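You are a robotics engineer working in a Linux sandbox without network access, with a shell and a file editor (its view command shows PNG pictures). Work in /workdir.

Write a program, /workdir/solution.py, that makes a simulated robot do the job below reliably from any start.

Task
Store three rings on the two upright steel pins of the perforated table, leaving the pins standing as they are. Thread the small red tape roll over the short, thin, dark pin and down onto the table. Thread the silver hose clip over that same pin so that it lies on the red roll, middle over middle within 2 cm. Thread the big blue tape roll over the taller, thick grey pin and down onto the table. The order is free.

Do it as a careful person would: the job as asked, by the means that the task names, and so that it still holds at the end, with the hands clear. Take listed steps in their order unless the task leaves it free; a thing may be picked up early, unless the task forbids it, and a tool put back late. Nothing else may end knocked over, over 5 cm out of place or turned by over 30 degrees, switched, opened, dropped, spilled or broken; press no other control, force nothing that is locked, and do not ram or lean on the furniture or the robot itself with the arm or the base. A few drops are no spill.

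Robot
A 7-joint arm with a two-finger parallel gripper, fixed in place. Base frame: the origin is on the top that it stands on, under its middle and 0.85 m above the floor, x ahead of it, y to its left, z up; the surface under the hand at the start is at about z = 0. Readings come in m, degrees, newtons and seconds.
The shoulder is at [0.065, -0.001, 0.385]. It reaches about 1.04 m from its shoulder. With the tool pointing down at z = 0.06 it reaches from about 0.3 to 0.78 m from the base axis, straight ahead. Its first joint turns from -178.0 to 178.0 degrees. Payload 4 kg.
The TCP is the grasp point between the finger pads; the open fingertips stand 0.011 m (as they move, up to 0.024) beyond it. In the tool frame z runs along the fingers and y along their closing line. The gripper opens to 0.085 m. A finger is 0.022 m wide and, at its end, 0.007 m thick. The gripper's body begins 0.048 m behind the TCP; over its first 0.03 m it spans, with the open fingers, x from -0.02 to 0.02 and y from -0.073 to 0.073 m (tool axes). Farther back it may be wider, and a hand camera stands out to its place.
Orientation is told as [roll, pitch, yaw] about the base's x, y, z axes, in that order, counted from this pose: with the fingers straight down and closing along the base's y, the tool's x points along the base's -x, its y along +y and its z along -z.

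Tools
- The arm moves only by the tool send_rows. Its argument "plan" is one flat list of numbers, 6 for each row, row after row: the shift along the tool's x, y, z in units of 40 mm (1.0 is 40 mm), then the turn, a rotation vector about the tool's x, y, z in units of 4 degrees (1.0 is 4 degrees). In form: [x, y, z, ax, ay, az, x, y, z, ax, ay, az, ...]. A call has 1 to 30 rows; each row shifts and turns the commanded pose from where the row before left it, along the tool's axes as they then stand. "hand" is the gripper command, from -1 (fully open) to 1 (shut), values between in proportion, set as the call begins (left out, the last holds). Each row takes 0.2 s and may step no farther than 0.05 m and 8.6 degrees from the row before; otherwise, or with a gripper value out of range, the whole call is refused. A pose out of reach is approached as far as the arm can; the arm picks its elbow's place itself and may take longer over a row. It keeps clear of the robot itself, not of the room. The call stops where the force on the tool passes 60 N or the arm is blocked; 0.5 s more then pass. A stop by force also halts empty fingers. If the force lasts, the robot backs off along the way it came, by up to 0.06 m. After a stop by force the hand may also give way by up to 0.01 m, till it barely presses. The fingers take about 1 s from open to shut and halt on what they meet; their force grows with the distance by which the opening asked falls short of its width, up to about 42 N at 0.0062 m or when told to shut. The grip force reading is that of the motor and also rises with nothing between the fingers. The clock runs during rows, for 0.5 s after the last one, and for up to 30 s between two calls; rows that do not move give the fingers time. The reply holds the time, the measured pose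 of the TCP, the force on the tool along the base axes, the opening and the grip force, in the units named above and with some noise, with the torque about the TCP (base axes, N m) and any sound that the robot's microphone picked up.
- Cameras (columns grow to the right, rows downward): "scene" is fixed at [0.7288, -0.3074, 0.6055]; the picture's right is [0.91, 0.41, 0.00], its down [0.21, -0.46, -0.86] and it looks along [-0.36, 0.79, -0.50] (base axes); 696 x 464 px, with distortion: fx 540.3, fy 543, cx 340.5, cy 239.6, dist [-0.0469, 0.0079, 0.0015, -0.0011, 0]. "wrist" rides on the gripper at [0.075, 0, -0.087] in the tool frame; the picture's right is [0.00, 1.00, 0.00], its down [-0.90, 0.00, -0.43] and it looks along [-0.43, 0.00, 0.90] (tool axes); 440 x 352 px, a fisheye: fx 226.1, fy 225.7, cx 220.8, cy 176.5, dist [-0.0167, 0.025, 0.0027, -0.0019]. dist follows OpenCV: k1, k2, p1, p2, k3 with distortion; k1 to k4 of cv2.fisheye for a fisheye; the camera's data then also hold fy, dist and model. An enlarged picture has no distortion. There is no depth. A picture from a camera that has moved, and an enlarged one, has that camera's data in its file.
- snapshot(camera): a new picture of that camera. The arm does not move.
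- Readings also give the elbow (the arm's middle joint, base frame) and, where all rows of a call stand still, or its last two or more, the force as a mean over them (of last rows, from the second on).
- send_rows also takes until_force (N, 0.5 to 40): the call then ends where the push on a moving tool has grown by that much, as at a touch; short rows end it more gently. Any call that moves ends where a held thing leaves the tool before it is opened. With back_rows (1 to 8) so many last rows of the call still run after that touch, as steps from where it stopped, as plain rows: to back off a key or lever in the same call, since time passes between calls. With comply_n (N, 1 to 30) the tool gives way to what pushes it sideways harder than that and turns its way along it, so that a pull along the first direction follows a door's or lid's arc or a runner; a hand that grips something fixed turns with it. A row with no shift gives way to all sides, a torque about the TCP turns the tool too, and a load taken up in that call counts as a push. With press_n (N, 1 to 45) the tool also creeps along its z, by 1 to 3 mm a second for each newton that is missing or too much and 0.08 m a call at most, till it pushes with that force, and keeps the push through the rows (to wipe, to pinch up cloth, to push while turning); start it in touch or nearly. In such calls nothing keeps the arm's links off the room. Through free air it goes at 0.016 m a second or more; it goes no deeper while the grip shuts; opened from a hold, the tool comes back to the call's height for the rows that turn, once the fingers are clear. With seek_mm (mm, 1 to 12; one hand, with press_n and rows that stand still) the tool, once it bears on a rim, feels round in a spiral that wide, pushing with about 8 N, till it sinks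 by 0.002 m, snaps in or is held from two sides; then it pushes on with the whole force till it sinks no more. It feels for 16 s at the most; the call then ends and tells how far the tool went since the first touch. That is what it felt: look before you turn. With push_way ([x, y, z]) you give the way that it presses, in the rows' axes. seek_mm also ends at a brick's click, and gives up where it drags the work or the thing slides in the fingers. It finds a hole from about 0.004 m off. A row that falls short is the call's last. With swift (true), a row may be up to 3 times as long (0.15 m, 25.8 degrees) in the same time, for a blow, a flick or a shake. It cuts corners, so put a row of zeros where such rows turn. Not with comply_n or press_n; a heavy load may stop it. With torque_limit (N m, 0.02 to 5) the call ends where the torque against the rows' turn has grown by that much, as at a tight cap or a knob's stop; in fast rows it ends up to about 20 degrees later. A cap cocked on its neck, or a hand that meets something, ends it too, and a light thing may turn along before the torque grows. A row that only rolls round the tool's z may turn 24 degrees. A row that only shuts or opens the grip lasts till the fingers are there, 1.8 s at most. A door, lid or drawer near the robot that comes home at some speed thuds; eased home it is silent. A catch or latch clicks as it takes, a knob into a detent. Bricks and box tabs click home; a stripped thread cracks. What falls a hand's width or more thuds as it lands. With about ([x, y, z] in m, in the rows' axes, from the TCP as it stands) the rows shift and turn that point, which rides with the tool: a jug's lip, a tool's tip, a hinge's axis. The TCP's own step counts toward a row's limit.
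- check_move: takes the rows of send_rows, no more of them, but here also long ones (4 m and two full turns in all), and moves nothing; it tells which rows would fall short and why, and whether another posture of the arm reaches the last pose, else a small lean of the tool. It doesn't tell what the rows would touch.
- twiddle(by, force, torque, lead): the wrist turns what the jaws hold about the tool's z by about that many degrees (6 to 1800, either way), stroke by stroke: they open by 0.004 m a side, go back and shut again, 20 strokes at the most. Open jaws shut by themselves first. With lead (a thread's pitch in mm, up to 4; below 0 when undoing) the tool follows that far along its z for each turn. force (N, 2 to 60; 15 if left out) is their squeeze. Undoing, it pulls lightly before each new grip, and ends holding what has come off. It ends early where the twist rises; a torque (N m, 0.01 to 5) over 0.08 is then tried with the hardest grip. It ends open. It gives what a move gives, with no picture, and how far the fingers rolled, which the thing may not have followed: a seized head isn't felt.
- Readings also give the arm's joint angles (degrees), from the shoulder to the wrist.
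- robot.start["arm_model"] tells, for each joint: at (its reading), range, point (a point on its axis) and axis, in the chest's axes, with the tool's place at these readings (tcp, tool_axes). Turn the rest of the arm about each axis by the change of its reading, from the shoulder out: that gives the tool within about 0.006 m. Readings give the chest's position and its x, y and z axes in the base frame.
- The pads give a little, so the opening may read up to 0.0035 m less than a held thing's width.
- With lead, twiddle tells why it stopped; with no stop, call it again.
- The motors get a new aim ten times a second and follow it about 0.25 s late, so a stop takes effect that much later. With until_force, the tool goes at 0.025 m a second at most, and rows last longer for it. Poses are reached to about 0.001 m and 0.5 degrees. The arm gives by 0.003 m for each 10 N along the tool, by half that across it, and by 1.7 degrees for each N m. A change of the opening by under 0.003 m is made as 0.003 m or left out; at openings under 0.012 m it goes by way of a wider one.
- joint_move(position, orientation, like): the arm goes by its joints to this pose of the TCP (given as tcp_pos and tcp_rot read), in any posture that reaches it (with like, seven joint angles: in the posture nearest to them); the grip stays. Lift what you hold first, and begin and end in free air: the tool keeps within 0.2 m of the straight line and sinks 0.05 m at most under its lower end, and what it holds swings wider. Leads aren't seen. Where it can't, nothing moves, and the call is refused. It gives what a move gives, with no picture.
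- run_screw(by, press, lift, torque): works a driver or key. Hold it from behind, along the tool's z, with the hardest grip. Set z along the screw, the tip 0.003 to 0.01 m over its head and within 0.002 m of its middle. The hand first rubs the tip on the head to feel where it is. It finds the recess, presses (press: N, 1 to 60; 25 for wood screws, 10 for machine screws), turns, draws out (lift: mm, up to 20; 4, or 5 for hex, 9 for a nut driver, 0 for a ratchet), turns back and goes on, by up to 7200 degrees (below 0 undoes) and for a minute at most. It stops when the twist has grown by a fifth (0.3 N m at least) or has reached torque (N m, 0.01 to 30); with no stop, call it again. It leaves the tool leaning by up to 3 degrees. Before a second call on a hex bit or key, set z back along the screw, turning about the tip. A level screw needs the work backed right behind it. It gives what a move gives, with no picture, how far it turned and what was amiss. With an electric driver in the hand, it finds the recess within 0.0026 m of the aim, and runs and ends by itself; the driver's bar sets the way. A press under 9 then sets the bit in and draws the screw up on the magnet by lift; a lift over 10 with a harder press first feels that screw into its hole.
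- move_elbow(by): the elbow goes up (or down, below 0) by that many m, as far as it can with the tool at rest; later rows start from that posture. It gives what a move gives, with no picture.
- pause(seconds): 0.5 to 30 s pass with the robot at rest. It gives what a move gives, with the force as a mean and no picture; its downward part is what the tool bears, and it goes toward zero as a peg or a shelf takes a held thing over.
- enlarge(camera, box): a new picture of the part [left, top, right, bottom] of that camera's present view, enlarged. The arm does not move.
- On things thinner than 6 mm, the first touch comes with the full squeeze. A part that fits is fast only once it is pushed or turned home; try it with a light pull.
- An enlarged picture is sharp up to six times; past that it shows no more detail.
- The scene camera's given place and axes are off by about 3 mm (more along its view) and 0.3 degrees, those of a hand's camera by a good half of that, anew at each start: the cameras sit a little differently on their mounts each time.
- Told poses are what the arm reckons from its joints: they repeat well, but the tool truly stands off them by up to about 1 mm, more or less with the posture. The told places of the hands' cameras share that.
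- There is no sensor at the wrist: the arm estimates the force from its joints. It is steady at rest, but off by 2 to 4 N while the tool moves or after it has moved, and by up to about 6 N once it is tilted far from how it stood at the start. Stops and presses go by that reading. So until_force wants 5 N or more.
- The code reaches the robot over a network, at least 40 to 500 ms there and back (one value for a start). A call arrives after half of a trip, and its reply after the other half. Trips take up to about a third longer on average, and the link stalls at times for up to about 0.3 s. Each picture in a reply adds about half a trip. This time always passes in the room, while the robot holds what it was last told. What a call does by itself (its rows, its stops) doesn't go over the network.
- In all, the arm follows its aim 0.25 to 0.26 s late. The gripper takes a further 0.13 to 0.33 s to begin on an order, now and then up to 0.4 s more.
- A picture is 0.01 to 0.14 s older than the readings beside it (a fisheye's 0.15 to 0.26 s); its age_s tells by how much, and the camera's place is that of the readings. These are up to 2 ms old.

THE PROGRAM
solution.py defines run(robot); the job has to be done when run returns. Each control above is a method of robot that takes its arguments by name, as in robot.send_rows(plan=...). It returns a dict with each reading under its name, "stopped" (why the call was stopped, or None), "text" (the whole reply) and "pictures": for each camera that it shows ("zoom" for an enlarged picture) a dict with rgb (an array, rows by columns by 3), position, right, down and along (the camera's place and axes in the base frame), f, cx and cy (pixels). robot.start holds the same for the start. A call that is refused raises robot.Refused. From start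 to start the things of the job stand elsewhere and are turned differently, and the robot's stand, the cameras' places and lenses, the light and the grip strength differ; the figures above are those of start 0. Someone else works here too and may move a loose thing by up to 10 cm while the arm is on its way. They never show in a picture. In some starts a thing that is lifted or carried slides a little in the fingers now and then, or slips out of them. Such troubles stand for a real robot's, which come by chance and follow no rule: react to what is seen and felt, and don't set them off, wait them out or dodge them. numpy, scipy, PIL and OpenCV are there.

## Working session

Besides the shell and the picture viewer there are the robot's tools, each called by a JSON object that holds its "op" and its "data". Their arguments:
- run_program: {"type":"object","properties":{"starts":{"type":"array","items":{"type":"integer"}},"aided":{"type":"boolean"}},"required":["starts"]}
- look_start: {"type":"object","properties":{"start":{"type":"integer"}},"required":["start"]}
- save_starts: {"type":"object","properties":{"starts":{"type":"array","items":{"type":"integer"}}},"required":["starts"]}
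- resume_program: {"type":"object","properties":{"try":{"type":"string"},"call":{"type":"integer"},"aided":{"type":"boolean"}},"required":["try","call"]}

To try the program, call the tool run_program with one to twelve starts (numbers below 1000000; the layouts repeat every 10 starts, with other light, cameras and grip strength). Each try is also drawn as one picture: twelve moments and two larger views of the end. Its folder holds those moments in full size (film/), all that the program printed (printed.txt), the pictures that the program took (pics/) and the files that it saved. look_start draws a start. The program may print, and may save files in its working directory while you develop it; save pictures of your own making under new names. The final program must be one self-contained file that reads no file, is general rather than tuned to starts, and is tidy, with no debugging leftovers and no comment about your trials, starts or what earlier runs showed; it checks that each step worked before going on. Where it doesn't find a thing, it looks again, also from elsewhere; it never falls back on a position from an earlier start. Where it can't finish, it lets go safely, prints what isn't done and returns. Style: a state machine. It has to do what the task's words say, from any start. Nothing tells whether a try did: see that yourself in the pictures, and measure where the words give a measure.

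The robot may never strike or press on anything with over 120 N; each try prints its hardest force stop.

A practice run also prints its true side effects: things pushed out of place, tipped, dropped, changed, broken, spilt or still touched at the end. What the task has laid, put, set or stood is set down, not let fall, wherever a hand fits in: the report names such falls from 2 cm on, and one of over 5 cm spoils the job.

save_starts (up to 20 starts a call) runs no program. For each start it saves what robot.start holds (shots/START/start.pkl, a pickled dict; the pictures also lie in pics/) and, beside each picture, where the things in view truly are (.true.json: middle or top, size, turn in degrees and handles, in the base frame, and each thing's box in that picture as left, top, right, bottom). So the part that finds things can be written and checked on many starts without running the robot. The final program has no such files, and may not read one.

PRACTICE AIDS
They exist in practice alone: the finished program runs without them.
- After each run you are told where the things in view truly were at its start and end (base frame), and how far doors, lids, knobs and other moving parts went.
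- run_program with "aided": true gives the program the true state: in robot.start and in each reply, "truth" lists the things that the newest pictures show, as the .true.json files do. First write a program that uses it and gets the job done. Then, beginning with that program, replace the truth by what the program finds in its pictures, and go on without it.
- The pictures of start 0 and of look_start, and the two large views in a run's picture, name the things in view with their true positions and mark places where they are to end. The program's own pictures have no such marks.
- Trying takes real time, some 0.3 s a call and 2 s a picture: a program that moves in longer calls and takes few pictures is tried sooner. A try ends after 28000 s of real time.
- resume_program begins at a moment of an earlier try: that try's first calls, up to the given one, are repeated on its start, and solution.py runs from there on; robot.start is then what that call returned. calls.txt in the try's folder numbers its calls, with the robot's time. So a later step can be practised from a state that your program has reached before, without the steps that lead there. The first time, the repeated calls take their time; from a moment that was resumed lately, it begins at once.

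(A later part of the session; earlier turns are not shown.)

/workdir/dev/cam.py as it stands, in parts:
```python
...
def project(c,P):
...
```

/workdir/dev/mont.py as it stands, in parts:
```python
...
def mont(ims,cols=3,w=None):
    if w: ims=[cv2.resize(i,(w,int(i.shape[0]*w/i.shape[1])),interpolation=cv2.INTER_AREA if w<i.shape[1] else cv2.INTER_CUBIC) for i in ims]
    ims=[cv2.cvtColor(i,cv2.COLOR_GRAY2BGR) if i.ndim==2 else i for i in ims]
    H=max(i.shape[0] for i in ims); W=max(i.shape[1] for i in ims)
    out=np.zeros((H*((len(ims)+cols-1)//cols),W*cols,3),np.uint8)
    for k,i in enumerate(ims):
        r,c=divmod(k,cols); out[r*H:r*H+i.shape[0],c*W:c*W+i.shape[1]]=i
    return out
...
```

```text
[0.569, 0.4205, 0.1461] [-0.2, 10.0, -130.7] [0.2, -1.5, 1.1]
[0.548, 0.397, 0.141] [-0.2, 10.2, -130.7] [1.5, 0.6, 0.8]
[0.5685, 0.4203, 0.1462] [-0.2, 9.9, -130.7] [-0.5, -1.2, -0.1]
[0.5476, 0.3971, 0.1411] [-0.2, 10.2, -130.7] [1.1, 0.3, -0.4]

start 3: the program ran to its end; ended at 37 s after 42 calls; force stops 0; side effects: none; picture: runs/003_start3/film.png
truly, at the start (base frame, m): insulating tape middle [0.57, 0.09, 0.01], turned 174.0 degrees; short stop pin middle [0.5, 0.4, 0.005], turned 90.0 degrees; hose clip middle [0.556, 0.641, 0.006], turned 148.0 degrees; masking tape middle [0.64, 0.466, 0.013], turned -159.0 degrees; long stop pin middle [0.35, 0.55, 0.023], turned 90.0 degrees; grey metal block middle [0.316, 0.166, 0.144], turned 90.0 degrees; touch sensor switch middle [0.196, 0.614, 0.072], slid to 0.0 (shut 0.0, open 0.012); worn copper nozzle middle [0.091, 0.543, 0.04], turned -59.0 degrees; laser cladding head middle [0.214, 0.617, 0.042], turned -59.0 degrees; flange nut middle [0.05, 0.25, 0.052], turned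 90.0 degrees; fibre dust cap middle [0.309, 0.676, 0.04], turned -59.0 degrees; steel base plate middle [0.284, 0.169, 0.01], turned 90.0 degrees
truly, at the end (base frame, m): insulating tape middle [0.57, 0.09, 0.01], turned 174.0 degrees; short stop pin middle [0.5, 0.4, 0.005], turned 90.0 degrees; hose clip middle [0.556, 0.641, 0.006], turned 148.0 degrees; masking tape middle [0.64, 0.466, 0.013], turned -159.0 degrees; long stop pin middle [0.35, 0.55, 0.023], turned 90.0 degrees; grey metal block middle [0.316, 0.166, 0.144], turned 90.0 degrees; steel base plate middle [0.284, 0.169, 0.01], turned 90.0 degrees; nozzle tray middle [0.59, -0.16, 0.007], turned 92.0 degrees; new copper nozzle middle [0.591, -0.205, 0.033], turned 90.0 degrees; dusting brush middle [0.422, -0.268, 0.008], turned -180.0 degrees
truly, parts that move: touch sensor switch slides from 0 (shut) to 12 (open) mm: 0 at the start, 0 to 0 on the way, 0 at the end
go [0.2542 0.4042 0.38  ] 180.0 0 -> [0.2544, 0.4045, 0.3798] [0.0, 0.0, 0.0] [61.2, 20.6, -4.2, 86.0, 1.5, 73.4, 114.4] None [-0.2, -0.7, 0.1] 0.0852 []
go [0.49571795 0.06123616 0.36      ] 8 22 -> [0.4958, 0.0605, 0.3594] [-0.3, 21.9, -172.2] [38.5, 7.2, 34.9, 113.6, -8.9, 38.8, 9.1] None [-0.6, 0.4, -0.2] 0.0852 []
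go [0.4679609 0.1648269 0.36     ] 22 22 -> [0.4678, 0.165, 0.3598] [0.2, 22.1, -157.9] [46.3, 6.8, 27.3, 113.6, -6.1, 38.4, 6.3] None [1.2, -0.4, 0.7] 0.0852 []
go [0.41596748 0.25862551 0.36      ] 36 22 -> [0.4153, 0.2588, 0.3603] [0.4, 22.1, -143.7] [53.8, 6.6, 19.7, 113.4, -3.9, 38.4, 4.1] None [-0.7, -0.6, 0.6] 0.0852 []
go [0.34282655 0.33705955 0.36      ] 50 22 -> [0.3428, 0.3373, 0.3597] [-0.1, 21.9, -130.3] [60.8, 6.8, 12.2, 113.0, -2.9, 38.5, 2.8] None [-0.4, -0.5, -0.8] 0.0852 []
go [0.2528833  0.39546938 0.36      ] 64 22 -> [0.253, 0.3943, 0.361] [-0.1, 22.0, -115.9] [67.7, 6.6, 4.6, 112.9, -1.6, 38.5, 1.9] None [1.1, -0.9, 0.0] 0.0852 []
go [0.32667954 0.50577154 0.14      ] 72.19854122006588 10 -> [0.3264, 0.5069, 0.1401] [-0.2, 10.0, -107.9] [62.8, 46.4, 2.9, 90.5, -7.7, 33.5, 17.2] None [0.8, -1.7, -1.2] 0.0852 []
go [0.5254013  0.60145611 0.14      ] 62.267619985704705 25 -> [0.5261, 0.6018, 0.1404] [-0.1, 25.1, -117.7] [50.8, 60.8, 1.8, 61.8, -12.5, 33.4, 21.1] None [0.0, -0.7, 0.9] 0.0852 []
go [0.60102221 0.43468336 0.14      ] 48.78007629641288 25 -> [0.6005, 0.4346, 0.1413] [0.2, 25.2, -131.0] [36.5, 53.0, 0.2, 80.6, -13.8, 22.3, 24.2] None [0.1, 0.1, -0.1] 0.0852 []
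go [0.463003   0.36636636 0.14      ] 52.27368900609374 10 -> [0.4617, 0.3663, 0.1401] [0.0, 10.2, -128.0] [44.9, 43.8, 6.0, 97.2, -12.5, 29.7, 21.4] None [0.5, -1.0, 0.5] 0.0852 []
go [0.52076082 0.08131073 0.14      ] 20.007979801441337 10 -> [0.522, 0.0817, 0.1401] [-0.1, 9.8, -160.0] [13.2, 37.9, 6.7, 111.9, -17.0, 21.6, 27.1] None [0.6, -0.9, -0.4] 0.0852 []
[0.522, 0.0821, 0.1402] [0.1, 9.8, -159.9]
[0.5221, 0.0821, 0.1402] [0.1, 9.8, -159.9]
[0.522, 0.0821, 0.1402] [0.1, 9.8, -159.9]
[0.5518, 0.0933, 0.1459] [0.0, 9.6, -160.0] [-0.6, -0.6, -0.5]
[0.5228, 0.0818, 0.1409] [0.1, 9.9, -159.9] [0.5, -1.1, 0.5]
[0.552, 0.0935, 0.1457] [0.1, 9.6, -159.9] [-0.1, -0.1, -1.2]
[0.5222, 0.0827, 0.1407] [0.1, 9.9, -159.9] [0.3, -0.2, 0.1]
[0.5516, 0.0928, 0.1456] [0.1, 9.6, -159.9] [-0.3, -0.4, 0.0]
[0.5228, 0.0827, 0.1406] [0.1, 9.9, -159.9] [1.1, -0.5, -0.1]

start 4: the program ran to its end; ended at 32 s after 42 calls; force stops 0; side effects: none; picture: runs/003_start4/film.png
truly, at the start (base frame, m): insulating tape middle [0.558, 0.159, 0.01], turned 93.0 degrees; short stop pin middle [0.5, 0.4, 0.005], turned 90.0 degrees; hose clip middle [0.539, 0.663, 0.006], turned -37.0 degrees; masking tape middle [0.664, 0.422, 0.013], turned -48.0 degrees; long stop pin middle [0.35, 0.55, 0.023], turned 90.0 degrees; grey metal block middle [0.315, 0.166, 0.144], turned 90.0 degrees; nozzle tray middle [0.59, -0.16, 0.007], turned 92.0 degrees; steel base plate middle [0.284, 0.169, 0.01], turned 90.0 degrees; new copper nozzle middle [0.591, -0.205, 0.033], turned 90.0 degrees
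truly, at the end (base frame, m): insulating tape middle [0.558, 0.159, 0.01], turned 93.0 degrees; short stop pin middle [0.5, 0.4, 0.005], turned 90.0 degrees; hose clip middle [0.539, 0.663, 0.006], turned -37.0 degrees; masking tape middle [0.664, 0.422, 0.013], turned -48.0 degrees; long stop pin middle [0.35, 0.55, 0.023], turned 90.0 degrees; grey metal block middle [0.315, 0.166, 0.144], turned 90.0 degrees; steel base plate middle [0.284, 0.169, 0.01], turned 90.0 degrees; nozzle tray middle [0.59, -0.16, 0.007], turned 92.0 degrees; new copper nozzle middle [0.591, -0.205, 0.033], turned 90.0 degrees; dusting brush middle [0.422, -0.268, 0.008], turned -180.0 degrees
truly, parts that move: touch sensor switch slides from 0 (shut) to 12 (open) mm: 0 at the start, 0 to 0 on the way, 0 at the end
go [0.5389 0.0666 0.38  ] 180.0 0 -> [0.5387, 0.0666, 0.3806] [0.1, 0.0, 0.0] [-23.1, 35.1, -55.5, 77.6, 28.6, 81.8, 148.7] None [1.1, -0.7, 1.5] 0.0853 []
go [0.49571795 0.06123616 0.36      ] 8 22 -> [0.4964, 0.0613, 0.36] [0.0, 22.1, -172.1] [-9.8, 7.9, -19.7, 112.2, 5.1, 38.3, -4.8] None [1.9, -1.4, 1.3] 0.0853 []
go [0.4679609 0.1648269 0.36     ] 22 22 -> [0.4668, 0.1651, 0.3593] [0.3, 22.0, -158.1] [-0.4, 8.3, -25.5, 112.2, 7.6, 38.5, -7.3] None [1.2, -1.5, 1.6] 0.0853 []
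go [0.41596748 0.25862551 0.36      ] 36 22 -> [0.4162, 0.2578, 0.3605] [-0.2, 22.0, -143.5] [7.5, 8.9, -31.5, 111.8, 8.0, 38.8, -6.7] None [0.6, 0.6, 0.7] 0.0853 []
go [0.34282655 0.33705955 0.36      ] 50 22 -> [0.3431, 0.3376, 0.3606] [0.1, 22.0, -130.2] [17.9, 9.7, -36.8, 111.6, 11.4, 39.1, -10.8] None [1.3, 0.0, 0.9] 0.0853 []
go [0.2528833  0.39546938 0.36      ] 64 22 -> [0.2523, 0.3956, 0.3596] [-0.2, 21.9, -115.8] [26.8, 10.5, -42.4, 111.6, 12.8, 39.2, -11.6] None [1.9, -0.1, 0.8] 0.0853 []
go [0.32667954 0.50577154 0.14      ] 72.19854122006588 10 -> [0.3284, 0.5049, 0.1401] [-0.1, 10.0, -108.1] [44.7, 50.2, -27.6, 89.9, 32.3, 37.4, -14.4] None [0.0, -0.9, 1.2] 0.0853 []
go [0.50971878 0.62247087 0.14      ] 64.15288240517461 25 -> [0.5095, 0.6229, 0.1414] [0.1, 24.9, -115.8] [41.0, 65.0, -27.8, 58.5, 31.1, 37.5, -5.1] None [0.0, -0.5, 1.3] 0.0853 []
go [0.62301292 0.39336333 0.14      ] 44.94105665450466 25 -> [0.6219, 0.3936, 0.139] [-0.4, 25.4, -135.2] [20.0, 55.2, -22.7, 81.9, 31.0, 22.8, -10.9] None [0.5, 0.4, 2.1] 0.0853 []
go [0.463003   0.36636636 0.14      ] 52.27368900609374 10 -> [0.4635, 0.3659, 0.1404] [0.4, 10.0, -127.8] [26.1, 47.0, -24.5, 96.0, 30.7, 33.1, -14.6] None [0.4, 1.0, 2.0] 0.0853 []
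go [0.51036881 0.14379245 0.14      ] 27.70709241344964 10 -> [0.5108, 0.1445, 0.1398] [0.0, 9.9, -152.4] [3.4, 40.2, -18.7, 110.6, 26.6, 23.0, -13.2] None [-1.2, 0.9, 0.6] 0.0853 []
[0.511, 0.1445, 0.1397] [0.2, 9.8, -152.3]
[0.511, 0.1445, 0.1396] [0.2, 9.8, -152.3]
[0.511, 0.1445, 0.1397] [0.2, 9.8, -152.3]
[0.5385, 0.1595, 0.1452] [0.2, 9.7, -152.3] [0.9, -0.5, 2.5]
[0.5111, 0.1446, 0.1401] [0.2, 10.0, -152.4] [1.3, -0.6, 1.8]
[0.5384, 0.1595, 0.1445] [0.1, 9.6, -152.4] [1.0, 0.2, 2.0]
[0.5115, 0.1442, 0.1401] [0.2, 9.9, -152.4] [-0.1, 0.0, 0.4]
[0.5386, 0.1593, 0.1445] [0.1, 9.7, -152.4] [1.1, 0.0, 1.3]
[0.5116, 0.1443, 0.1398] [0.2, 9.9, -152.3] [0.6, -1.4, 1.4]

start 5: the program ran to its end; ended at 43 s after 42 calls; force stops 0; side effects: none; picture: runs/003_start5/film.png
truly, at the start (base frame, m): insulating tape middle [0.514, 0.178, 0.01], turned 163.0 degrees; short stop pin middle [0.5, 0.4, 0.005], turned 90.0 degrees; hose clip middle [0.561, 0.659, 0.006], turned 92.0 degrees; masking tape middle [0.616, 0.445, 0.013], turned 142.0 degrees; long stop pin middle [0.35, 0.55, 0.023], turned 90.0 degrees; grey metal block middle [0.315, 0.166, 0.144], turned 90.0 degrees; steel base plate middle [0.284, 0.169, 0.01], turned 90.0 degrees
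truly, at the end (base frame, m): insulating tape middle [0.514, 0.178, 0.01], turned 163.0 degrees; short stop pin middle [0.5, 0.4, 0.005], turned 90.0 degrees; hose clip middle [0.561, 0.659, 0.006], turned 92.0 degrees; masking tape middle [0.616, 0.445, 0.013], turned 142.0 degrees; long stop pin middle [0.35, 0.55, 0.023], turned 90.0 degrees; grey metal block middle [0.315, 0.166, 0.144], turned 90.0 degrees; steel base plate middle [0.284, 0.169, 0.01], turned 90.0 degrees; nozzle tray middle [0.59, -0.16, 0.007], turned 92.0 degrees; new copper nozzle middle [0.591, -0.205, 0.033], turned 90.0 degrees; flange nut middle [0.05, 0.25, 0.052], turned 90.0 degrees; dusting brush middle [0.422, -0.268, 0.008], turned -180.0 degrees
truly, parts that move: touch sensor switch slides from 0 (shut) to 12 (open) mm: 0 at the start, 0 to 0 on the way, 0 at the end
go [0.4619 0.2488 0.38  ] 180.1 0 -> [0.4618, 0.2484, 0.3805] [0.0, 0.0, 0.0] [13.9, 26.3, -27.8, 80.5, 12.3, 76.2, 137.8] None [0.2, 0.4, -0.1] 0.085 []
go [0.49571795 0.06123616 0.36      ] 8 22 -> [0.4961, 0.0616, 0.3603] [-0.3, 22.3, -171.9] [11.5, 6.8, 4.5, 113.0, -1.9, 38.1, 2.2] None [-1.4, 0.9, 2.2] 0.085 []
go [0.4679609 0.1648269 0.36     ] 22 22 -> [0.4684, 0.1652, 0.3594] [0.5, 21.6, -158.2] [20.4, 7.3, -2.2, 112.2, 1.6, 38.9, -1.8] None [-0.4, -0.1, 0.1] 0.085 []
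go [0.41596748 0.25862551 0.36      ] 36 22 -> [0.4159, 0.258, 0.3602] [-0.1, 22.1, -144.1] [27.5, 7.1, -9.1, 112.6, 1.9, 38.2, -1.6] None [0.1, 0.1, 0.7] 0.085 []
go [0.34282655 0.33705955 0.36      ] 50 22 -> [0.3425, 0.3365, 0.3603] [0.2, 22.0, -129.5] [35.7, 7.5, -15.8, 112.3, 3.9, 38.4, -3.1] None [-0.4, -0.2, 0.6] 0.085 []
go [0.2528833  0.39546938 0.36      ] 64 22 -> [0.2532, 0.3957, 0.3611] [-0.1, 22.1, -116.4] [43.9, 8.0, -22.3, 112.0, 5.7, 38.6, -5.5] None [-0.8, 1.3, 1.0] 0.085 []
go [0.32667954 0.50577154 0.14      ] 72.19854122006588 10 -> [0.3255, 0.5066, 0.1395] [-0.3, 9.9, -107.6] [52.4, 47.8, -14.5, 90.0, 15.3, 34.3, -0.9] None [-1.2, 0.5, 1.2] 0.085 []
go [0.53073971 0.61919655 0.14      ] 62.756349248545995 25 -> [0.5301, 0.6202, 0.1419] [0.3, 25.3, -117.3] [44.9, 64.0, -15.0, 56.3, 13.3, 36.1, 4.9] None [0.7, -0.1, -0.8] 0.085 []
go [0.57696341 0.41375669 0.14      ] 48.672373117816974 25 -> [0.5767, 0.4142, 0.1387] [-0.2, 25.0, -131.0] [28.5, 51.4, -12.8, 87.3, 12.0, 18.0, 4.1] None [-0.3, 2.5, 0.9] 0.085 []
go [0.463003   0.36636636 0.14      ] 52.27368900609374 10 -> [0.4645, 0.366, 0.1398] [-0.1, 10.0, -127.9] [33.8, 44.9, -11.2, 96.1, 11.8, 30.2, 1.2] None [0.1, 1.1, 0.2] 0.085 []
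go [0.46744997 0.15974911 0.14      ] 31.408679905402117 10 -> [0.4674, 0.1603, 0.1416] [0.0, 9.9, -148.6] [14.2, 36.0, -7.9, 117.6, 9.1, 17.3, 2.7] None [-0.7, 2.0, -0.1] 0.085 []
[0.4672, 0.1601, 0.1414] [0.0, 9.8, -148.6]
[0.4672, 0.1602, 0.1414] [0.0, 9.8, -148.6]
[0.4672, 0.1601, 0.1414] [0.0, 9.8, -148.6]
[0.4932, 0.1764, 0.1471] [-0.1, 9.7, -148.6] [-1.1, 0.6, -0.6]
[0.4672, 0.1592, 0.1415] [0.0, 9.9, -148.6] [0.6, 1.2, -0.7]
[0.4938, 0.1765, 0.1464] [-0.1, 9.7, -148.6] [-0.6, 1.3, -0.2]
[0.4668, 0.1593, 0.1413] [0.0, 9.9, -148.6] [-1.2, 0.3, 1.5]
[0.4934, 0.1765, 0.1469] [-0.1, 9.7, -148.6] [0.9, 1.5, 0.6]
[0.467, 0.1592, 0.1411] [0.0, 9.9, -148.6] [-0.3, 2.3, 0.8]

start 6: the program crashed; ended at 26 s after 22 calls; force stops 0; side effects: none; picture: runs/003_start6/film.png
truly, at the start (base frame, m): insulating tape middle [0.564, 0.199, 0.01], turned 109.0 degrees; short stop pin middle [0.5, 0.4, 0.005], turned 90.0 degrees; hose clip middle [0.572, 0.413, 0.006], turned -175.0 degrees; masking tape middle [0.513, 0.572, 0.013], turned -103.0 degrees; long stop pin middle [0.35, 0.55, 0.023], turned 90.0 degrees; grey metal block middle [0.315, 0.166, 0.144], turned 90.0 degrees; steel base plate middle [0.284, 0.169, 0.01], turned 90.0 degrees; nozzle tray middle [0.59, -0.16, 0.007], turned 92.0 degrees
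truly, at the end (base frame, m): insulating tape middle [0.564, 0.199, 0.01], turned 109.0 degrees; short stop pin middle [0.5, 0.4, 0.005], turned 90.0 degrees; hose clip middle [0.572, 0.413, 0.006], turned -175.0 degrees; masking tape middle [0.513, 0.572, 0.013], turned -103.0 degrees; long stop pin middle [0.35, 0.55, 0.023], turned 90.0 degrees; grey metal block middle [0.315, 0.166, 0.144], turned 90.0 degrees; touch sensor switch middle [0.196, 0.614, 0.072], slid to 0.0 (shut 0.0, open 0.012); worn copper nozzle middle [0.091, 0.543, 0.04], turned -59.0 degrees; laser cladding head middle [0.214, 0.617, 0.042], turned -59.0 degrees; flange nut middle [0.05, 0.25, 0.052], turned 90.0 degrees; steel base plate middle [0.284, 0.169, 0.01], turned 90.0 degrees; fibre dust cap middle [0.309, 0.676, 0.04], turned -59.0 degrees; strap clamp middle [0.041, 0.248, 0.014], turned 102.0 degrees
truly, parts that move: touch sensor switch slides from 0 (shut) to 12 (open) mm: 0 at the start, 0 to 0 on the way, 0 at the end
go [0.4262 0.0105 0.38  ] 180.0 0 -> [0.4261, 0.0104, 0.3796] [-0.2, -0.1, 0.0] [122.9, -41.6, 81.1, 102.3, 41.3, 86.7, 132.2] None [-1.5, -0.3, 1.4] 0.085 []
go [0.49571795 0.06123616 0.36      ] 8 22 -> [0.4959, 0.0617, 0.3601] [-0.4, 22.1, -172.2] [140.8, -8.6, 131.1, 114.1, 10.0, 38.4, -6.8] None [-3.2, 0.8, -0.8] 0.085 []
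go [0.4679609 0.1648269 0.36     ] 22 22 -> [0.4675, 0.165, 0.3604] [0.1, 21.8, -157.8] [151.1, -9.6, 125.9, 113.9, 13.0, 39.2, -9.6] None [-1.3, 0.1, 0.2] 0.085 []
go [0.41596748 0.25862551 0.36      ] 36 22 -> [0.4172, 0.2581, 0.3591] [0.1, 21.8, -144.2] [160.2, -11.4, 118.9, 114.0, 17.8, 39.6, -14.8] None [-1.0, 1.4, 0.5] 0.085 []
go [0.34282655 0.33705955 0.36      ] 50 22 -> [0.3421, 0.3365, 0.3603] [-0.1, 22.3, -130.0] [167.9, -13.3, 110.3, 114.6, 22.3, 40.1, -19.2] None [-0.3, 0.0, -0.7] 0.085 []
go [0.2528833  0.39546938 0.36      ] 64 22 -> [0.2531, 0.393, 0.3615] [-0.1, 22.4, -116.1] [175.4, -23.0, 93.8, 114.9, 39.7, 46.6, -36.5] None [0.8, 0.4, -0.6] 0.085 []
go [0.32667954 0.50577154 0.14      ] 72.19854122006588 10 -> [0.2535, 0.3934, 0.3616] [-0.2, 22.4, -116.1] [175.5, -24.0, 93.1, 114.8, 40.9, 47.3, -37.6] None [-0.9, 0.9, -0.4] 0.085 []
Traceback (most recent call last):
  File "solution.py", line 85, in run
    a.go(c*[1,1,0]-u*.05+[0,0,.14],az+10,lean)
    ~~~~^^^^^^^^^^^^^^^^^^^^^^^^^^^^^^^^^^^^^^
  File "solution.py", line 25, in go
    s.last=s.r.send_rows(plan=rows(p,R,T[i:i+30]),**kw)
           ~~~~~~~~~~~~~^^^^^^^^^^^^^^^^^^^^^^^^^^^^^^^
Refused: row 1 steps farther than a row can; nothing moved

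start 7: the program ran to its end; ended at 32 s after 42 calls; force stops 0; side effects: none; picture: runs/003_start7/film.png
truly, at the start (base frame, m): insulating tape middle [0.627, 0.114, 0.01], turned 112.0 degrees; short stop pin middle [0.5, 0.4, 0.005], turned 90.0 degrees; hose clip middle [0.489, 0.608, 0.006], turned -45.0 degrees; masking tape middle [0.638, 0.427, 0.013], turned -160.0 degrees; long stop pin middle [0.35, 0.55, 0.023], turned 90.0 degrees; grey metal block middle [0.315, 0.166, 0.144], turned 90.0 degrees; touch sensor switch middle [0.196, 0.614, 0.072], slid to 0.0 (shut 0.0, open 0.012); laser cladding head middle [0.214, 0.617, 0.042], turned -59.0 degrees; worn copper nozzle middle [0.091, 0.543, 0.04], turned -59.0 degrees; fibre dust cap middle [0.309, 0.676, 0.04], turned -59.0 degrees; flange nut middle [0.05, 0.25, 0.052], turned 90.0 degrees; steel base plate middle [0.284, 0.169, 0.01], turned 90.0 degrees
truly, at the end (base frame, m): insulating tape middle [0.627, 0.114, 0.01], turned 112.0 degrees; short stop pin middle [0.5, 0.4, 0.005], turned 90.0 degrees; hose clip middle [0.489, 0.608, 0.006], turned -45.0 degrees; masking tape middle [0.638, 0.427, 0.013], turned -160.0 degrees; long stop pin middle [0.35, 0.55, 0.023], turned 90.0 degrees; grey metal block middle [0.315, 0.166, 0.144], turned 90.0 degrees; nozzle tray middle [0.59, -0.16, 0.007], turned 92.0 degrees; steel base plate middle [0.284, 0.169, 0.01], turned 90.0 degrees; new copper nozzle middle [0.591, -0.205, 0.033], turned 90.0 degrees; dusting brush middle [0.422, -0.268, 0.008], turned -180.0 degrees
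truly, parts that move: touch sensor switch slides from 0 (shut) to 12 (open) mm: 0 at the start, 0 to 0 on the way, 0 at the end
go [0.2981 0.4251 0.38  ] 180.0 0 -> [0.298, 0.4245, 0.3798] [0.1, -0.1, 0.0] [60.8, 25.4, 0.5, 78.4, -0.2, 76.0, 119.7] None [1.1, 0.5, -0.1] 0.0851 []
go [0.49571795 0.06123616 0.36      ] 8 22 -> [0.4962, 0.0626, 0.3608] [-0.1, 21.6, -172.0] [43.3, 7.7, 40.1, 113.2, -10.0, 39.6, 10.1] None [0.1, 2.3, -0.7] 0.0851 []
go [0.4679609 0.1648269 0.36     ] 22 22 -> [0.468, 0.1642, 0.3586] [0.7, 22.1, -157.9] [51.3, 7.1, 32.6, 113.8, -6.6, 38.2, 6.7] None [-0.4, 0.9, -0.4] 0.0851 []
go [0.41596748 0.25862551 0.36      ] 36 22 -> [0.4154, 0.2585, 0.3613] [-0.3, 22.1, -144.1] [57.7, 6.6, 24.7, 113.4, -6.3, 38.6, 6.5] None [-0.3, -0.2, -0.8] 0.0851 []
go [0.34282655 0.33705955 0.36      ] 50 22 -> [0.343, 0.337, 0.3596] [0.1, 22.1, -129.9] [65.2, 6.7, 17.2, 113.3, -4.1, 38.3, 4.3] None [0.7, 0.9, -0.5] 0.0851 []
go [0.2528833  0.39546938 0.36      ] 64 22 -> [0.2525, 0.395, 0.361] [0.2, 22.2, -116.0] [77.6, 6.5, 15.1, 113.3, -3.0, 38.3, 3.0] None [0.1, -0.1, -0.2] 0.0851 []
go [0.32667954 0.50577154 0.14      ] 72.19854122006588 10 -> [0.3252, 0.5058, 0.1388] [-0.4, 9.9, -107.7] [65.6, 46.6, 7.7, 90.8, -14.4, 34.0, 23.0] None [-1.1, 0.1, 0.5] 0.0851 []
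go [0.46017375 0.56714602 0.14      ] 64.79350799644101 25 -> [0.4595, 0.5677, 0.1411] [-0.1, 25.1, -115.1] [53.5, 53.1, 2.0, 80.2, -18.0, 23.1, 27.5] None [-1.3, 0.8, -0.4] 0.0851 []
go [0.59778396 0.39729023 0.14      ] 46.45529584619384 25 -> [0.5981, 0.3968, 0.1404] [0.0, 25.0, -133.7] [34.8, 50.7, 1.6, 86.4, -19.6, 19.4, 29.4] None [-0.7, 1.2, -0.6] 0.0851 []
go [0.463003   0.36636636 0.14      ] 52.27368900609374 10 -> [0.4636, 0.3659, 0.1396] [0.0, 10.0, -127.8] [46.7, 44.1, 9.1, 96.8, -16.5, 30.7, 25.0] None [1.1, 1.5, 0.5] 0.0851 []
go [0.57798097 0.10414432 0.14      ] 21.368219106520932 10 -> [0.5781, 0.1051, 0.1406] [0.0, 10.0, -158.5] [18.5, 42.8, 12.8, 100.4, -22.2, 29.4, 30.4] None [-0.1, 1.1, -0.1] 0.0851 []
[0.5782, 0.1049, 0.1406] [0.2, 10.1, -158.4]
[0.5782, 0.1049, 0.1406] [0.2, 10.1, -158.4]
[0.5782, 0.1049, 0.1406] [0.2, 10.1, -158.4]
[0.6079, 0.1169, 0.1459] [0.2, 10.0, -158.4] [0.5, 1.1, 0.4]
[0.5786, 0.1047, 0.1409] [0.1, 10.2, -158.5] [0.5, 0.8, -0.5]
[0.6075, 0.1169, 0.1458] [0.2, 10.0, -158.4] [-1.6, 0.7, -0.4]
[0.5786, 0.1054, 0.1415] [0.1, 10.3, -158.5] [-0.1, 0.4, 0.1]
[0.6078, 0.1165, 0.1457] [0.2, 10.0, -158.4] [-0.1, 0.7, 0.2]
[0.5783, 0.105, 0.1404] [0.1, 10.2, -158.4] [-1.0, 0.6, -0.8]

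start 8: the program ran to its end; ended at 33 s after 42 calls; force stops 0; side effects: none; picture: runs/003_start8/film.png
truly, at the start (base frame, m): insulating tape middle [0.56, 0.091, 0.01], turned -87.0 degrees; short stop pin middle [0.5, 0.4, 0.005], turned 90.0 degrees; hose clip middle [0.502, 0.46, 0.006], turned 131.0 degrees; masking tape middle [0.655, 0.478, 0.013], turned -170.0 degrees; long stop pin middle [0.35, 0.55, 0.023], turned 90.0 degrees; worn copper nozzle middle [0.091, 0.543, 0.04], turned -59.0 degrees; touch sensor switch middle [0.196, 0.614, 0.072], slid to 0.0 (shut 0.0, open 0.012); flange nut middle [0.05, 0.25, 0.052], turned 90.0 degrees; laser cladding head middle [0.214, 0.617, 0.042], turned -59.0 degrees; grey metal block middle [0.315, 0.166, 0.144], turned 90.0 degrees; strap clamp middle [0.041, 0.248, 0.014], turned 102.0 degrees
truly, at the end (base frame, m): insulating tape middle [0.56, 0.091, 0.01], turned -87.0 degrees; short stop pin middle [0.5, 0.4, 0.005], turned 90.0 degrees; hose clip middle [0.502, 0.46, 0.006], turned 131.0 degrees; masking tape middle [0.655, 0.478, 0.013], turned -170.0 degrees; long stop pin middle [0.35, 0.55, 0.023], turned 90.0 degrees; grey metal block middle [0.315, 0.166, 0.144], turned 90.0 degrees; steel base plate middle [0.284, 0.169, 0.01], turned 90.0 degrees; nozzle tray middle [0.59, -0.16, 0.007], turned 92.0 degrees; new copper nozzle middle [0.591, -0.205, 0.033], turned 90.0 degrees; dusting brush middle [0.422, -0.268, 0.008], turned -180.0 degrees
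truly, parts that move: touch sensor switch slides from 0 (shut) to 12 (open) mm: 0 at the start, 0 to 0 on the way, 0 at the end
go [0.1383 0.4323 0.38  ] 180.1 0 -> [0.1385, 0.4322, 0.3796] [0.1, 0.0, 0.0] [77.8, 19.3, -2.4, 87.9, 0.8, 72.8, 99.7] None [0.0, -0.2, 0.1] 0.0851 []
go [0.49571795 0.06123616 0.36      ] 8 22 -> [0.4956, 0.0608, 0.3611] [0.0, 22.0, -172.1] [42.9, 7.3, 39.7, 113.7, -9.5, 39.0, 9.8] None [-0.9, 0.6, 2.1] 0.0851 []
go [0.4679609 0.1648269 0.36     ] 22 22 -> [0.4681, 0.1657, 0.3595] [0.2, 22.2, -157.6] [50.3, 7.0, 31.8, 113.7, -7.4, 38.3, 7.8] None [2.7, 0.1, 0.5] 0.0851 []
go [0.41596748 0.25862551 0.36      ] 36 22 -> [0.4156, 0.2584, 0.3609] [0.1, 21.8, -144.2] [57.7, 6.8, 24.3, 113.1, -5.2, 38.9, 5.1] None [2.0, -0.5, 2.7] 0.0851 []
go [0.34282655 0.33705955 0.36      ] 50 22 -> [0.3427, 0.3377, 0.36] [-0.2, 22.0, -130.0] [64.5, 6.8, 16.6, 113.1, -4.3, 38.5, 4.5] None [2.6, 1.6, 1.1] 0.0851 []
go [0.2528833  0.39546938 0.36      ] 64 22 -> [0.2535, 0.3947, 0.3603] [-0.1, 22.1, -115.9] [71.6, 6.7, 9.0, 113.0, -2.6, 38.4, 3.0] None [3.6, -0.9, -0.2] 0.0851 []
go [0.32667954 0.50577154 0.14      ] 72.19854122006588 10 -> [0.3265, 0.506, 0.1415] [0.0, 10.0, -107.7] [65.2, 46.3, 6.9, 90.8, -12.5, 33.9, 21.3] None [1.6, -1.1, 0.1] 0.0851 []
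go [0.4673571 0.4239463 0.14     ] 56.14322301905743 10 -> [0.4674, 0.4231, 0.1391] [-0.1, 9.9, -124.0] [50.1, 48.1, 8.8, 87.2, -14.5, 36.2, 22.4] None [1.1, -0.8, 3.1] 0.0851 []
go [0.61602056 0.44668542 0.14      ] 48.777049300836964 25 -> [0.6162, 0.4457, 0.1402] [-0.1, 24.7, -131.4] [39.1, 55.2, 5.3, 75.2, -20.9, 26.9, 28.4] None [0.5, 1.3, 3.4] 0.0851 []
go [0.463003   0.36636636 0.14      ] 52.27368900609374 10 -> [0.4634, 0.3668, 0.1383] [0.3, 10.4, -127.7] [46.6, 44.1, 8.6, 97.3, -15.8, 29.5, 24.5] None [1.0, -0.2, 2.7] 0.0851 []
go [0.51080808 0.08204707 0.14      ] 20.31493020317672 10 -> [0.5106, 0.082, 0.1397] [-0.1, 10.1, -159.7] [15.2, 37.2, 9.2, 114.4, -22.9, 20.3, 32.9] None [1.8, 1.5, -0.2] 0.0851 []
[0.5108, 0.0825, 0.1397] [0.0, 10.0, -159.6]
[0.5108, 0.0825, 0.1397] [0.0, 10.0, -159.6]
[0.5108, 0.0825, 0.1397] [0.0, 10.0, -159.6]
[0.5407, 0.0939, 0.1453] [0.0, 9.9, -159.6] [1.0, 0.9, 1.0]
[0.5109, 0.0821, 0.1395] [0.0, 10.1, -159.6] [1.5, 1.6, 1.2]
[0.5406, 0.0931, 0.1452] [0.0, 10.1, -159.6] [0.9, -0.1, 1.4]
[0.5102, 0.0825, 0.141] [0.0, 10.2, -159.6] [2.8, -0.5, 0.9]
[0.5402, 0.0935, 0.1458] [0.0, 9.9, -159.6] [0.9, -0.1, 1.1]
[0.5106, 0.0821, 0.1402] [0.0, 10.1, -159.6] [3.0, 1.4, -0.4]

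start 9: the program ran to its end; ended at 31 s after 42 calls; force stops 0; side effects: none; picture: runs/003_start9/film.png
truly, at the start (base frame, m): insulating tape middle [0.565, 0.215, 0.01], turned -173.0 degrees; short stop pin middle [0.5, 0.4, 0.005], turned 90.0 degrees; hose clip middle [0.439, 0.663, 0.006], turned -60.0 degrees; masking tape middle [0.611, 0.471, 0.013], turned -49.0 degrees; long stop pin middle [0.35, 0.55, 0.023], turned 90.0 degrees; worn copper nozzle middle [0.091, 0.543, 0.04], turned -59.0 degrees; flange nut middle [0.05, 0.25, 0.052], turned 90.0 degrees; touch sensor switch middle [0.196, 0.614, 0.072], slid to 0.0 (shut 0.0, open 0.012); strap clamp middle [0.041, 0.248, 0.014], turned 102.0 degrees; laser cladding head middle [0.214, 0.617, 0.042], turned -59.0 degrees; grey metal block middle [0.315, 0.166, 0.144], turned 90.0 degrees
truly, at the end (base frame, m): insulating tape middle [0.565, 0.215, 0.01], turned -173.0 degrees; short stop pin middle [0.5, 0.4, 0.005], turned 90.0 degrees; hose clip middle [0.439, 0.663, 0.006], turned -60.0 degrees; masking tape middle [0.611, 0.471, 0.013], turned -49.0 degrees; long stop pin middle [0.35, 0.55, 0.023], turned 90.0 degrees; grey metal block middle [0.315, 0.166, 0.144], turned 90.0 degrees; steel base plate middle [0.284, 0.169, 0.01], turned 90.0 degrees; nozzle tray middle [0.59, -0.16, 0.007], turned 92.0 degrees; new copper nozzle middle [0.591, -0.205, 0.033], turned 90.0 degrees
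truly, parts that move: touch sensor switch slides from 0 (shut) to 12 (open) mm: 0 at the start, 0 to 0 on the way, 0 at the end
go [0.0352 0.4455 0.38  ] 180.1 0 -> [0.0353, 0.4453, 0.3805] [0.1, 0.0, 0.1] [88.5, 20.3, -6.3, 86.5, 2.3, 73.2, 85.0] None [0.0, -1.0, -1.0] 0.0853 []
go [0.49571795 0.06123616 0.36      ] 8 22 -> [0.4959, 0.0608, 0.3597] [-0.1, 22.0, -172.0] [34.9, 7.0, 30.7, 113.5, -7.7, 38.7, 8.1] None [0.3, 1.2, -0.6] 0.0853 []
go [0.4679609 0.1648269 0.36     ] 22 22 -> [0.4678, 0.1661, 0.3602] [0.4, 22.0, -158.0] [43.0, 6.8, 23.1, 113.3, -4.6, 38.4, 4.5] None [-1.7, 1.6, -1.3] 0.0853 []
go [0.41596748 0.25862551 0.36      ] 36 22 -> [0.4156, 0.258, 0.3601] [-0.2, 22.1, -143.9] [49.5, 6.6, 15.6, 113.3, -4.3, 38.3, 4.6] None [-0.8, 1.1, -1.0] 0.0853 []
go [0.34282655 0.33705955 0.36      ] 50 22 -> [0.343, 0.3368, 0.3604] [0.2, 22.0, -129.9] [61.7, 6.7, 13.2, 113.0, -2.9, 38.5, 3.1] None [-0.8, 2.2, 0.4] 0.0853 []
go [0.2528833  0.39546938 0.36      ] 64 22 -> [0.2529, 0.3953, 0.3605] [-0.3, 21.9, -116.4] [68.5, 6.8, 5.6, 112.8, -1.9, 38.6, 1.8] None [-0.9, -0.2, 0.5] 0.0853 []
go [0.32667954 0.50577154 0.14      ] 72.19854122006588 10 -> [0.3268, 0.5069, 0.14] [0.1, 10.0, -107.6] [62.8, 46.5, 2.7, 90.5, -6.8, 33.4, 16.7] None [0.2, 0.2, -1.1] 0.0853 []
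go [0.414186   0.61959187 0.14      ] 70.24581290818864 25 -> [0.4149, 0.6196, 0.1411] [-0.2, 25.2, -109.8] [56.6, 55.3, -2.1, 75.2, -9.0, 25.2, 20.1] None [0.4, 1.2, 0.6] 0.0853 []
go [0.57299338 0.43851159 0.14      ] 50.524134431944056 25 -> [0.5718, 0.4394, 0.1405] [-0.1, 25.2, -129.6] [36.7, 51.4, -2.3, 85.0, -11.0, 19.3, 22.2] None [-1.1, 1.6, -0.8] 0.0853 []
go [0.463003   0.36636636 0.14      ] 52.27368900609374 10 -> [0.4631, 0.3648, 0.1401] [0.3, 10.0, -127.5] [44.0, 43.8, 4.6, 97.0, -9.9, 29.8, 19.7] None [-0.2, 1.0, -0.5] 0.0853 []
go [0.51899576 0.19541404 0.14      ] 33.06151953229354 10 -> [0.5192, 0.1955, 0.1403] [0.2, 9.7, -147.1] [25.7, 40.2, 5.7, 105.9, -12.8, 25.0, 22.5] None [-0.7, 0.4, 0.3] 0.0853 []
[0.5192, 0.1956, 0.1401] [0.0, 9.7, -147.0]
[0.5192, 0.1956, 0.1402] [0.0, 9.7, -147.0]
[0.5192, 0.1956, 0.1402] [0.0, 9.7, -147.0]
[0.5456, 0.2128, 0.145] [0.0, 9.6, -147.0] [-1.3, 0.0, 0.4]
[0.5191, 0.1952, 0.1409] [0.0, 9.8, -147.0] [-0.2, 0.3, -0.5]
[0.5461, 0.2127, 0.1454] [0.0, 9.6, -147.0] [-0.2, 0.9, -0.4]
[0.5196, 0.1956, 0.1405] [0.0, 9.8, -147.0] [0.9, 0.2, 0.2]
[0.5456, 0.2131, 0.1454] [0.0, 9.6, -147.0] [0.5, 0.6, -1.0]
[0.5198, 0.1957, 0.1404] [0.0, 9.8, -147.0] [-0.7, 1.7, -1.2]
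```

```bash
cd /workdir; cat > dev/data.py <<'EOF'
import pickle
def load(n,run='003'):
    S=pickle.load(open(f'/workdir/runs/{run}_start{n}/shots.pkl','rb'))
    T=S[-1][1]; D={}
    for t,r in S[1:-1]: D[t]=list(r['pictures'].values())[0]
    D['start']=S[0][1]['pictures']['scene']
    return D,T
OK=[0,1,2,3,4,5,7,8,9]
EOF
python3 - <<'EOF'
import sys; sys.path.insert(0,'dev')
from data import *; from mont import *
ims=[]
for n in (2,4,8):
    D,T=load(n); ims+=[D[f'zoom{a}']['rgb'] for a in (8,22,36,50,64)]
print({k:v for k,v in D['zoom36'].items() if k!='rgb'})
cv2.imwrite('/tmp/a.png',mont(ims,5,330)[...,::-1])
ims=[]
for k in ('hose clip','short stop pin','long stop pin'):
  for n in OK:
    D,T=load(n); ims.append(D['close '+k]['rgb'])
cv2.imwrite('/tmp/b.png',mont(ims,9,200)[...,::-1])
EOF
```

```text
{'position': array([0.4458, 0.2798, 0.4696]), 'right': array([ 0.5835, -0.8121,  0.0013]), 'down': array([-0.8105, -0.5823,  0.0639]), 'along': array([-0.0511, -0.0383, -0.998 ]), 'f': 304.7, 'cx': 221.7, 'cy': 322.8, 'age_s': 0.175}
```

View /tmp/a.png

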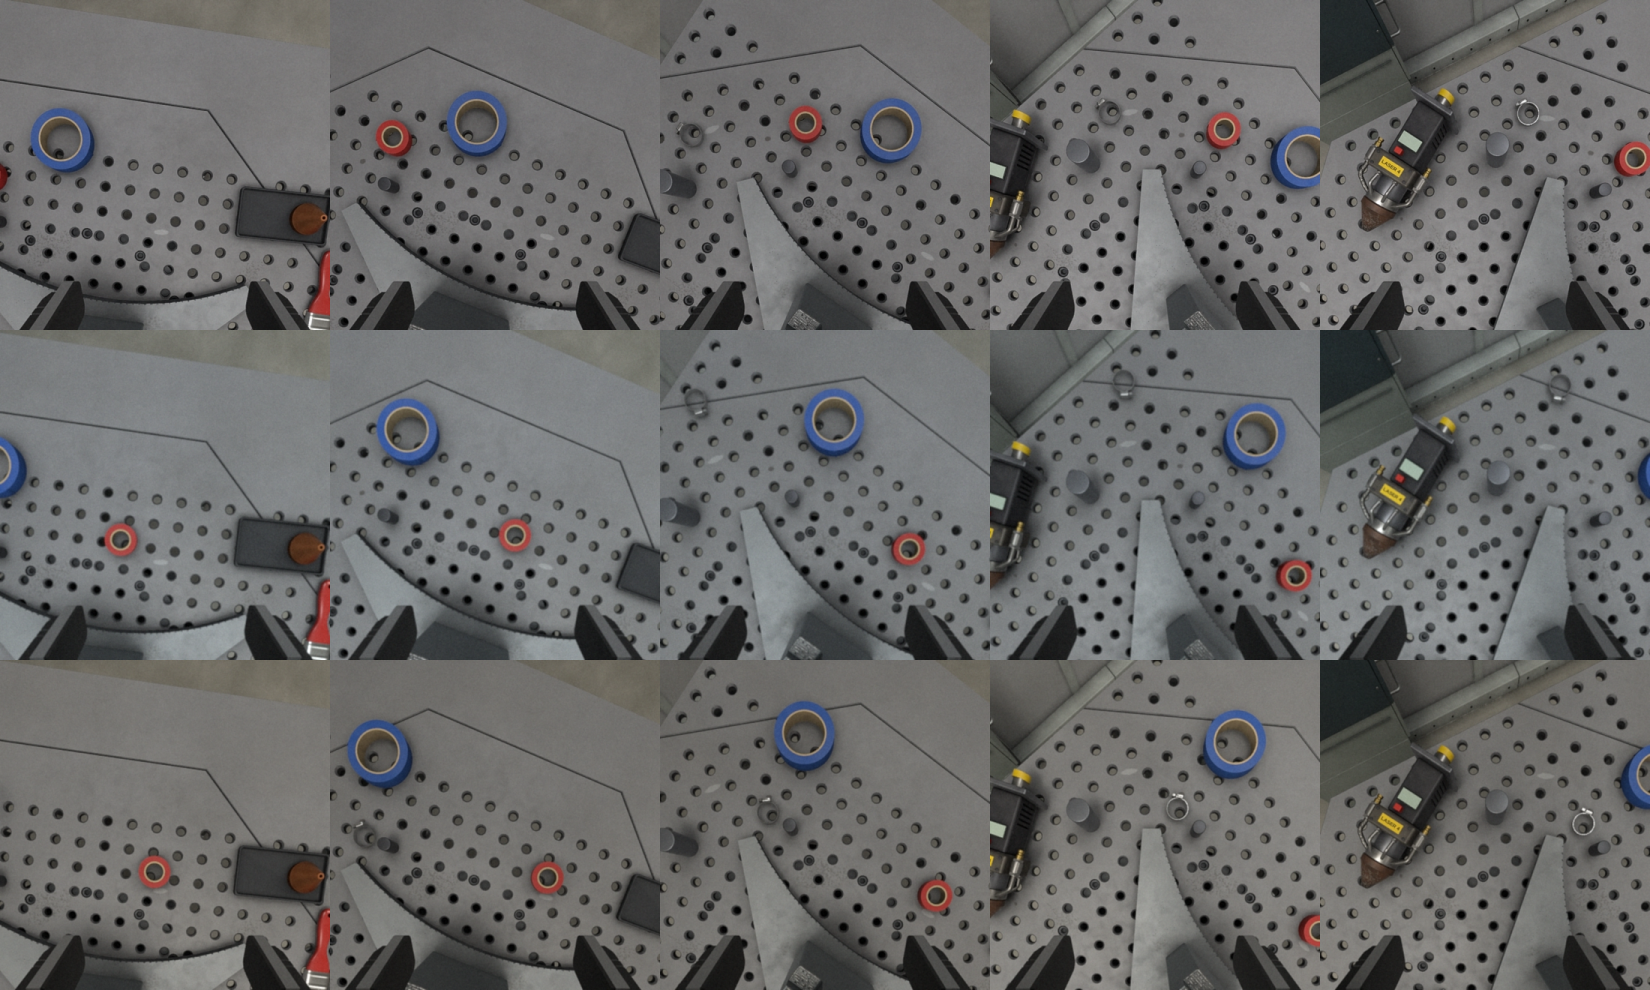

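View /tmp/b.png

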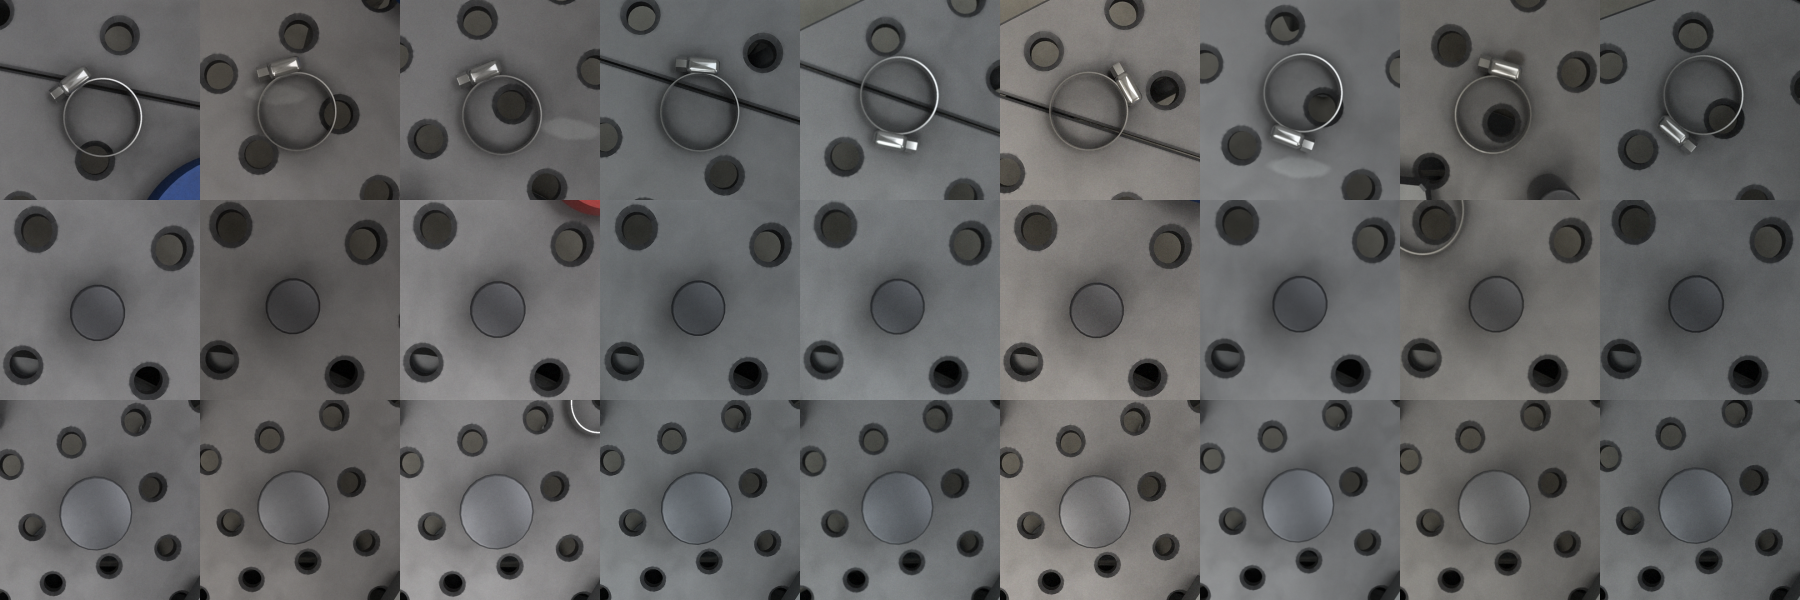

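```bash
cd /workdir; cat > dev/p1.py <<'EOF'
import sys,time; sys.path.insert(0,'dev')
from data import *; from cam import *; from mont import *
SH={'insulating tape':[(.0175,.019),(.0205,.019),(.031,.019)],'masking tape':[(.038,.025),(.041,.025),(.0555,.025)],
'hose clip':[(.0204,.012),(.0204,.001)],'short stop pin':[(.0122,.04)],'long stop pin':[(.0197,.075)]}
def field(img,blur,eps):
    g=np.sqrt(img.astype(np.float32)+4); g/=np.median(g)
    g=cv2.GaussianBlur(g,(0,0),.7)
    gx=cv2.Scharr(g,-1,1,0)/32; gy=cv2.Scharr(g,-1,0,1)/32
    J=np.dstack([(gx*gx-gy*gy).mean(2),(2*gx*gy).mean(2),(gx*gx+gy*gy).mean(2)])
    J=cv2.GaussianBlur(J,(0,0),blur)
    return J[...,:2]/(J[...,2:]+eps**2)
def rimmap(c,rims,X,Y,res,blur,eps):
    tot=0; H,W=c['rgb'].shape[:2]
    for z in {z for r,z in rims}:
        uv=project(c,np.dstack([X,Y,0*X+z])).astype(np.float32)
        im=cv2.remap(c['rgb'],uv,None,cv2.INTER_CUBIC,borderMode=cv2.BORDER_REPLICATE)
        ok=(uv>=0).all(2)&(uv<[W-1,H-1]).all(2)
        F=field(im,blur,eps)*ok[...,None]
        for r,zz in rims:
            if zz!=z: continue
            n=int(r/res)+2; a,b=np.meshgrid(*[np.arange(-n,n+1)]*2)
            w=np.maximum(0,1-abs(np.hypot(a,b)-r/res)); w/=w.sum(); t=2*np.arctan2(b,a)
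            tot=tot+cv2.filter2D(F[...,0],-1,w*np.cos(t))+cv2.filter2D(F[...,1],-1,w*np.sin(t))
    return tot/len(rims),ok
def truth(T,name):
    t=T[name]; c=np.array(t['centre'][:2])
    if name=='hose clip':
        a=np.radians(t['yaw']-90); c=c-.0037*np.array([np.cos(a),np.sin(a)])
    return c
if __name__=='__main__':
  res=.0015; X,Y=np.meshgrid(np.arange(.1,.95,res),np.arange(-.25,.85,res))
  eps=float(sys.argv[1]); blur=float(sys.argv[2]); dil=int(sys.argv[3])
  for name in SH:
    out=[]
    for n in OK:
        D,T=load(n); S=0;N=0
        for a in (8,22,36,50,64):
            m,ok=rimmap(D[f'zoom{a}'],SH[name],X,Y,res,blur,eps)
            S=S+cv2.dilate(m,cv2.getStructuringElement(cv2.MORPH_ELLIPSE,(dil,dil)))*ok; N=N+ok
        S=S/(N+.7); c=truth(T,name); near=np.hypot(X-c[0],Y-c[1])<.012
        k=np.argmax(np.where(near,-1,S))
        out.append(f"{S[near].max():.2f}/{S.flat[k]:.2f}({X.flat[k]:.2f},{Y.flat[k]:.2f})")
    print(name[:9],*out)
EOF
time python3 dev/p1.py 0.012 0.6 3
```

```text
insulatin 0.81/0.45(0.53,0.24) 0.81/0.47(0.59,0.37) 0.80/0.47(0.44,0.59) 0.76/0.45(0.57,0.10) 0.80/0.50(0.55,0.16) 0.80/0.44(0.51,0.19) 0.77/0.44(0.61,0.11) 0.76/0.48(0.56,0.10) 0.80/0.45(0.55,0.22)
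masking t 0.78/0.46(0.62,0.46) 0.78/0.50(0.61,0.62) 0.75/0.49(0.66,0.28) 0.77/0.47(0.63,0.46) 0.77/0.47(0.65,0.41) 0.72/0.43(0.61,0.43) 0.77/0.51(0.62,0.42) 0.77/0.45(0.65,0.47) 0.73/0.46(0.62,0.48)
hose clip 0.46/0.67(0.54,0.24) 0.54/0.73(0.60,0.36) 0.60/0.70(0.59,0.43) 0.52/0.78(0.57,0.09) 0.39/0.78(0.56,0.16) 0.50/0.72(0.51,0.18) 0.47/0.77(0.63,0.11) 0.64/0.70(0.56,0.09) 0.38/0.75(0.57,0.22)
short sto 0.70/0.53(0.11,0.31) 0.71/0.53(0.11,0.31) 0.70/0.54(0.11,0.31) 0.73/0.54(0.12,0.31) 0.64/0.52(0.11,0.31) 0.73/0.53(0.11,0.31) 0.67/0.53(0.11,0.31) 0.67/0.52(0.11,0.31) 0.70/0.53(0.50,-0.18)
long stop 0.55/0.34(0.61,0.43) 0.56/0.37(0.58,0.58) 0.54/0.41(0.57,0.40) 0.56/0.43(0.57,0.10) 0.53/0.38(0.63,0.40) 0.56/0.34(0.30,0.65) 0.57/0.40(0.61,0.12) 0.54/0.42(0.55,0.11) 0.55/0.34(0.59,0.44)
real	2m35.218s
user	2m27.387s
sys	0m11.595s
```

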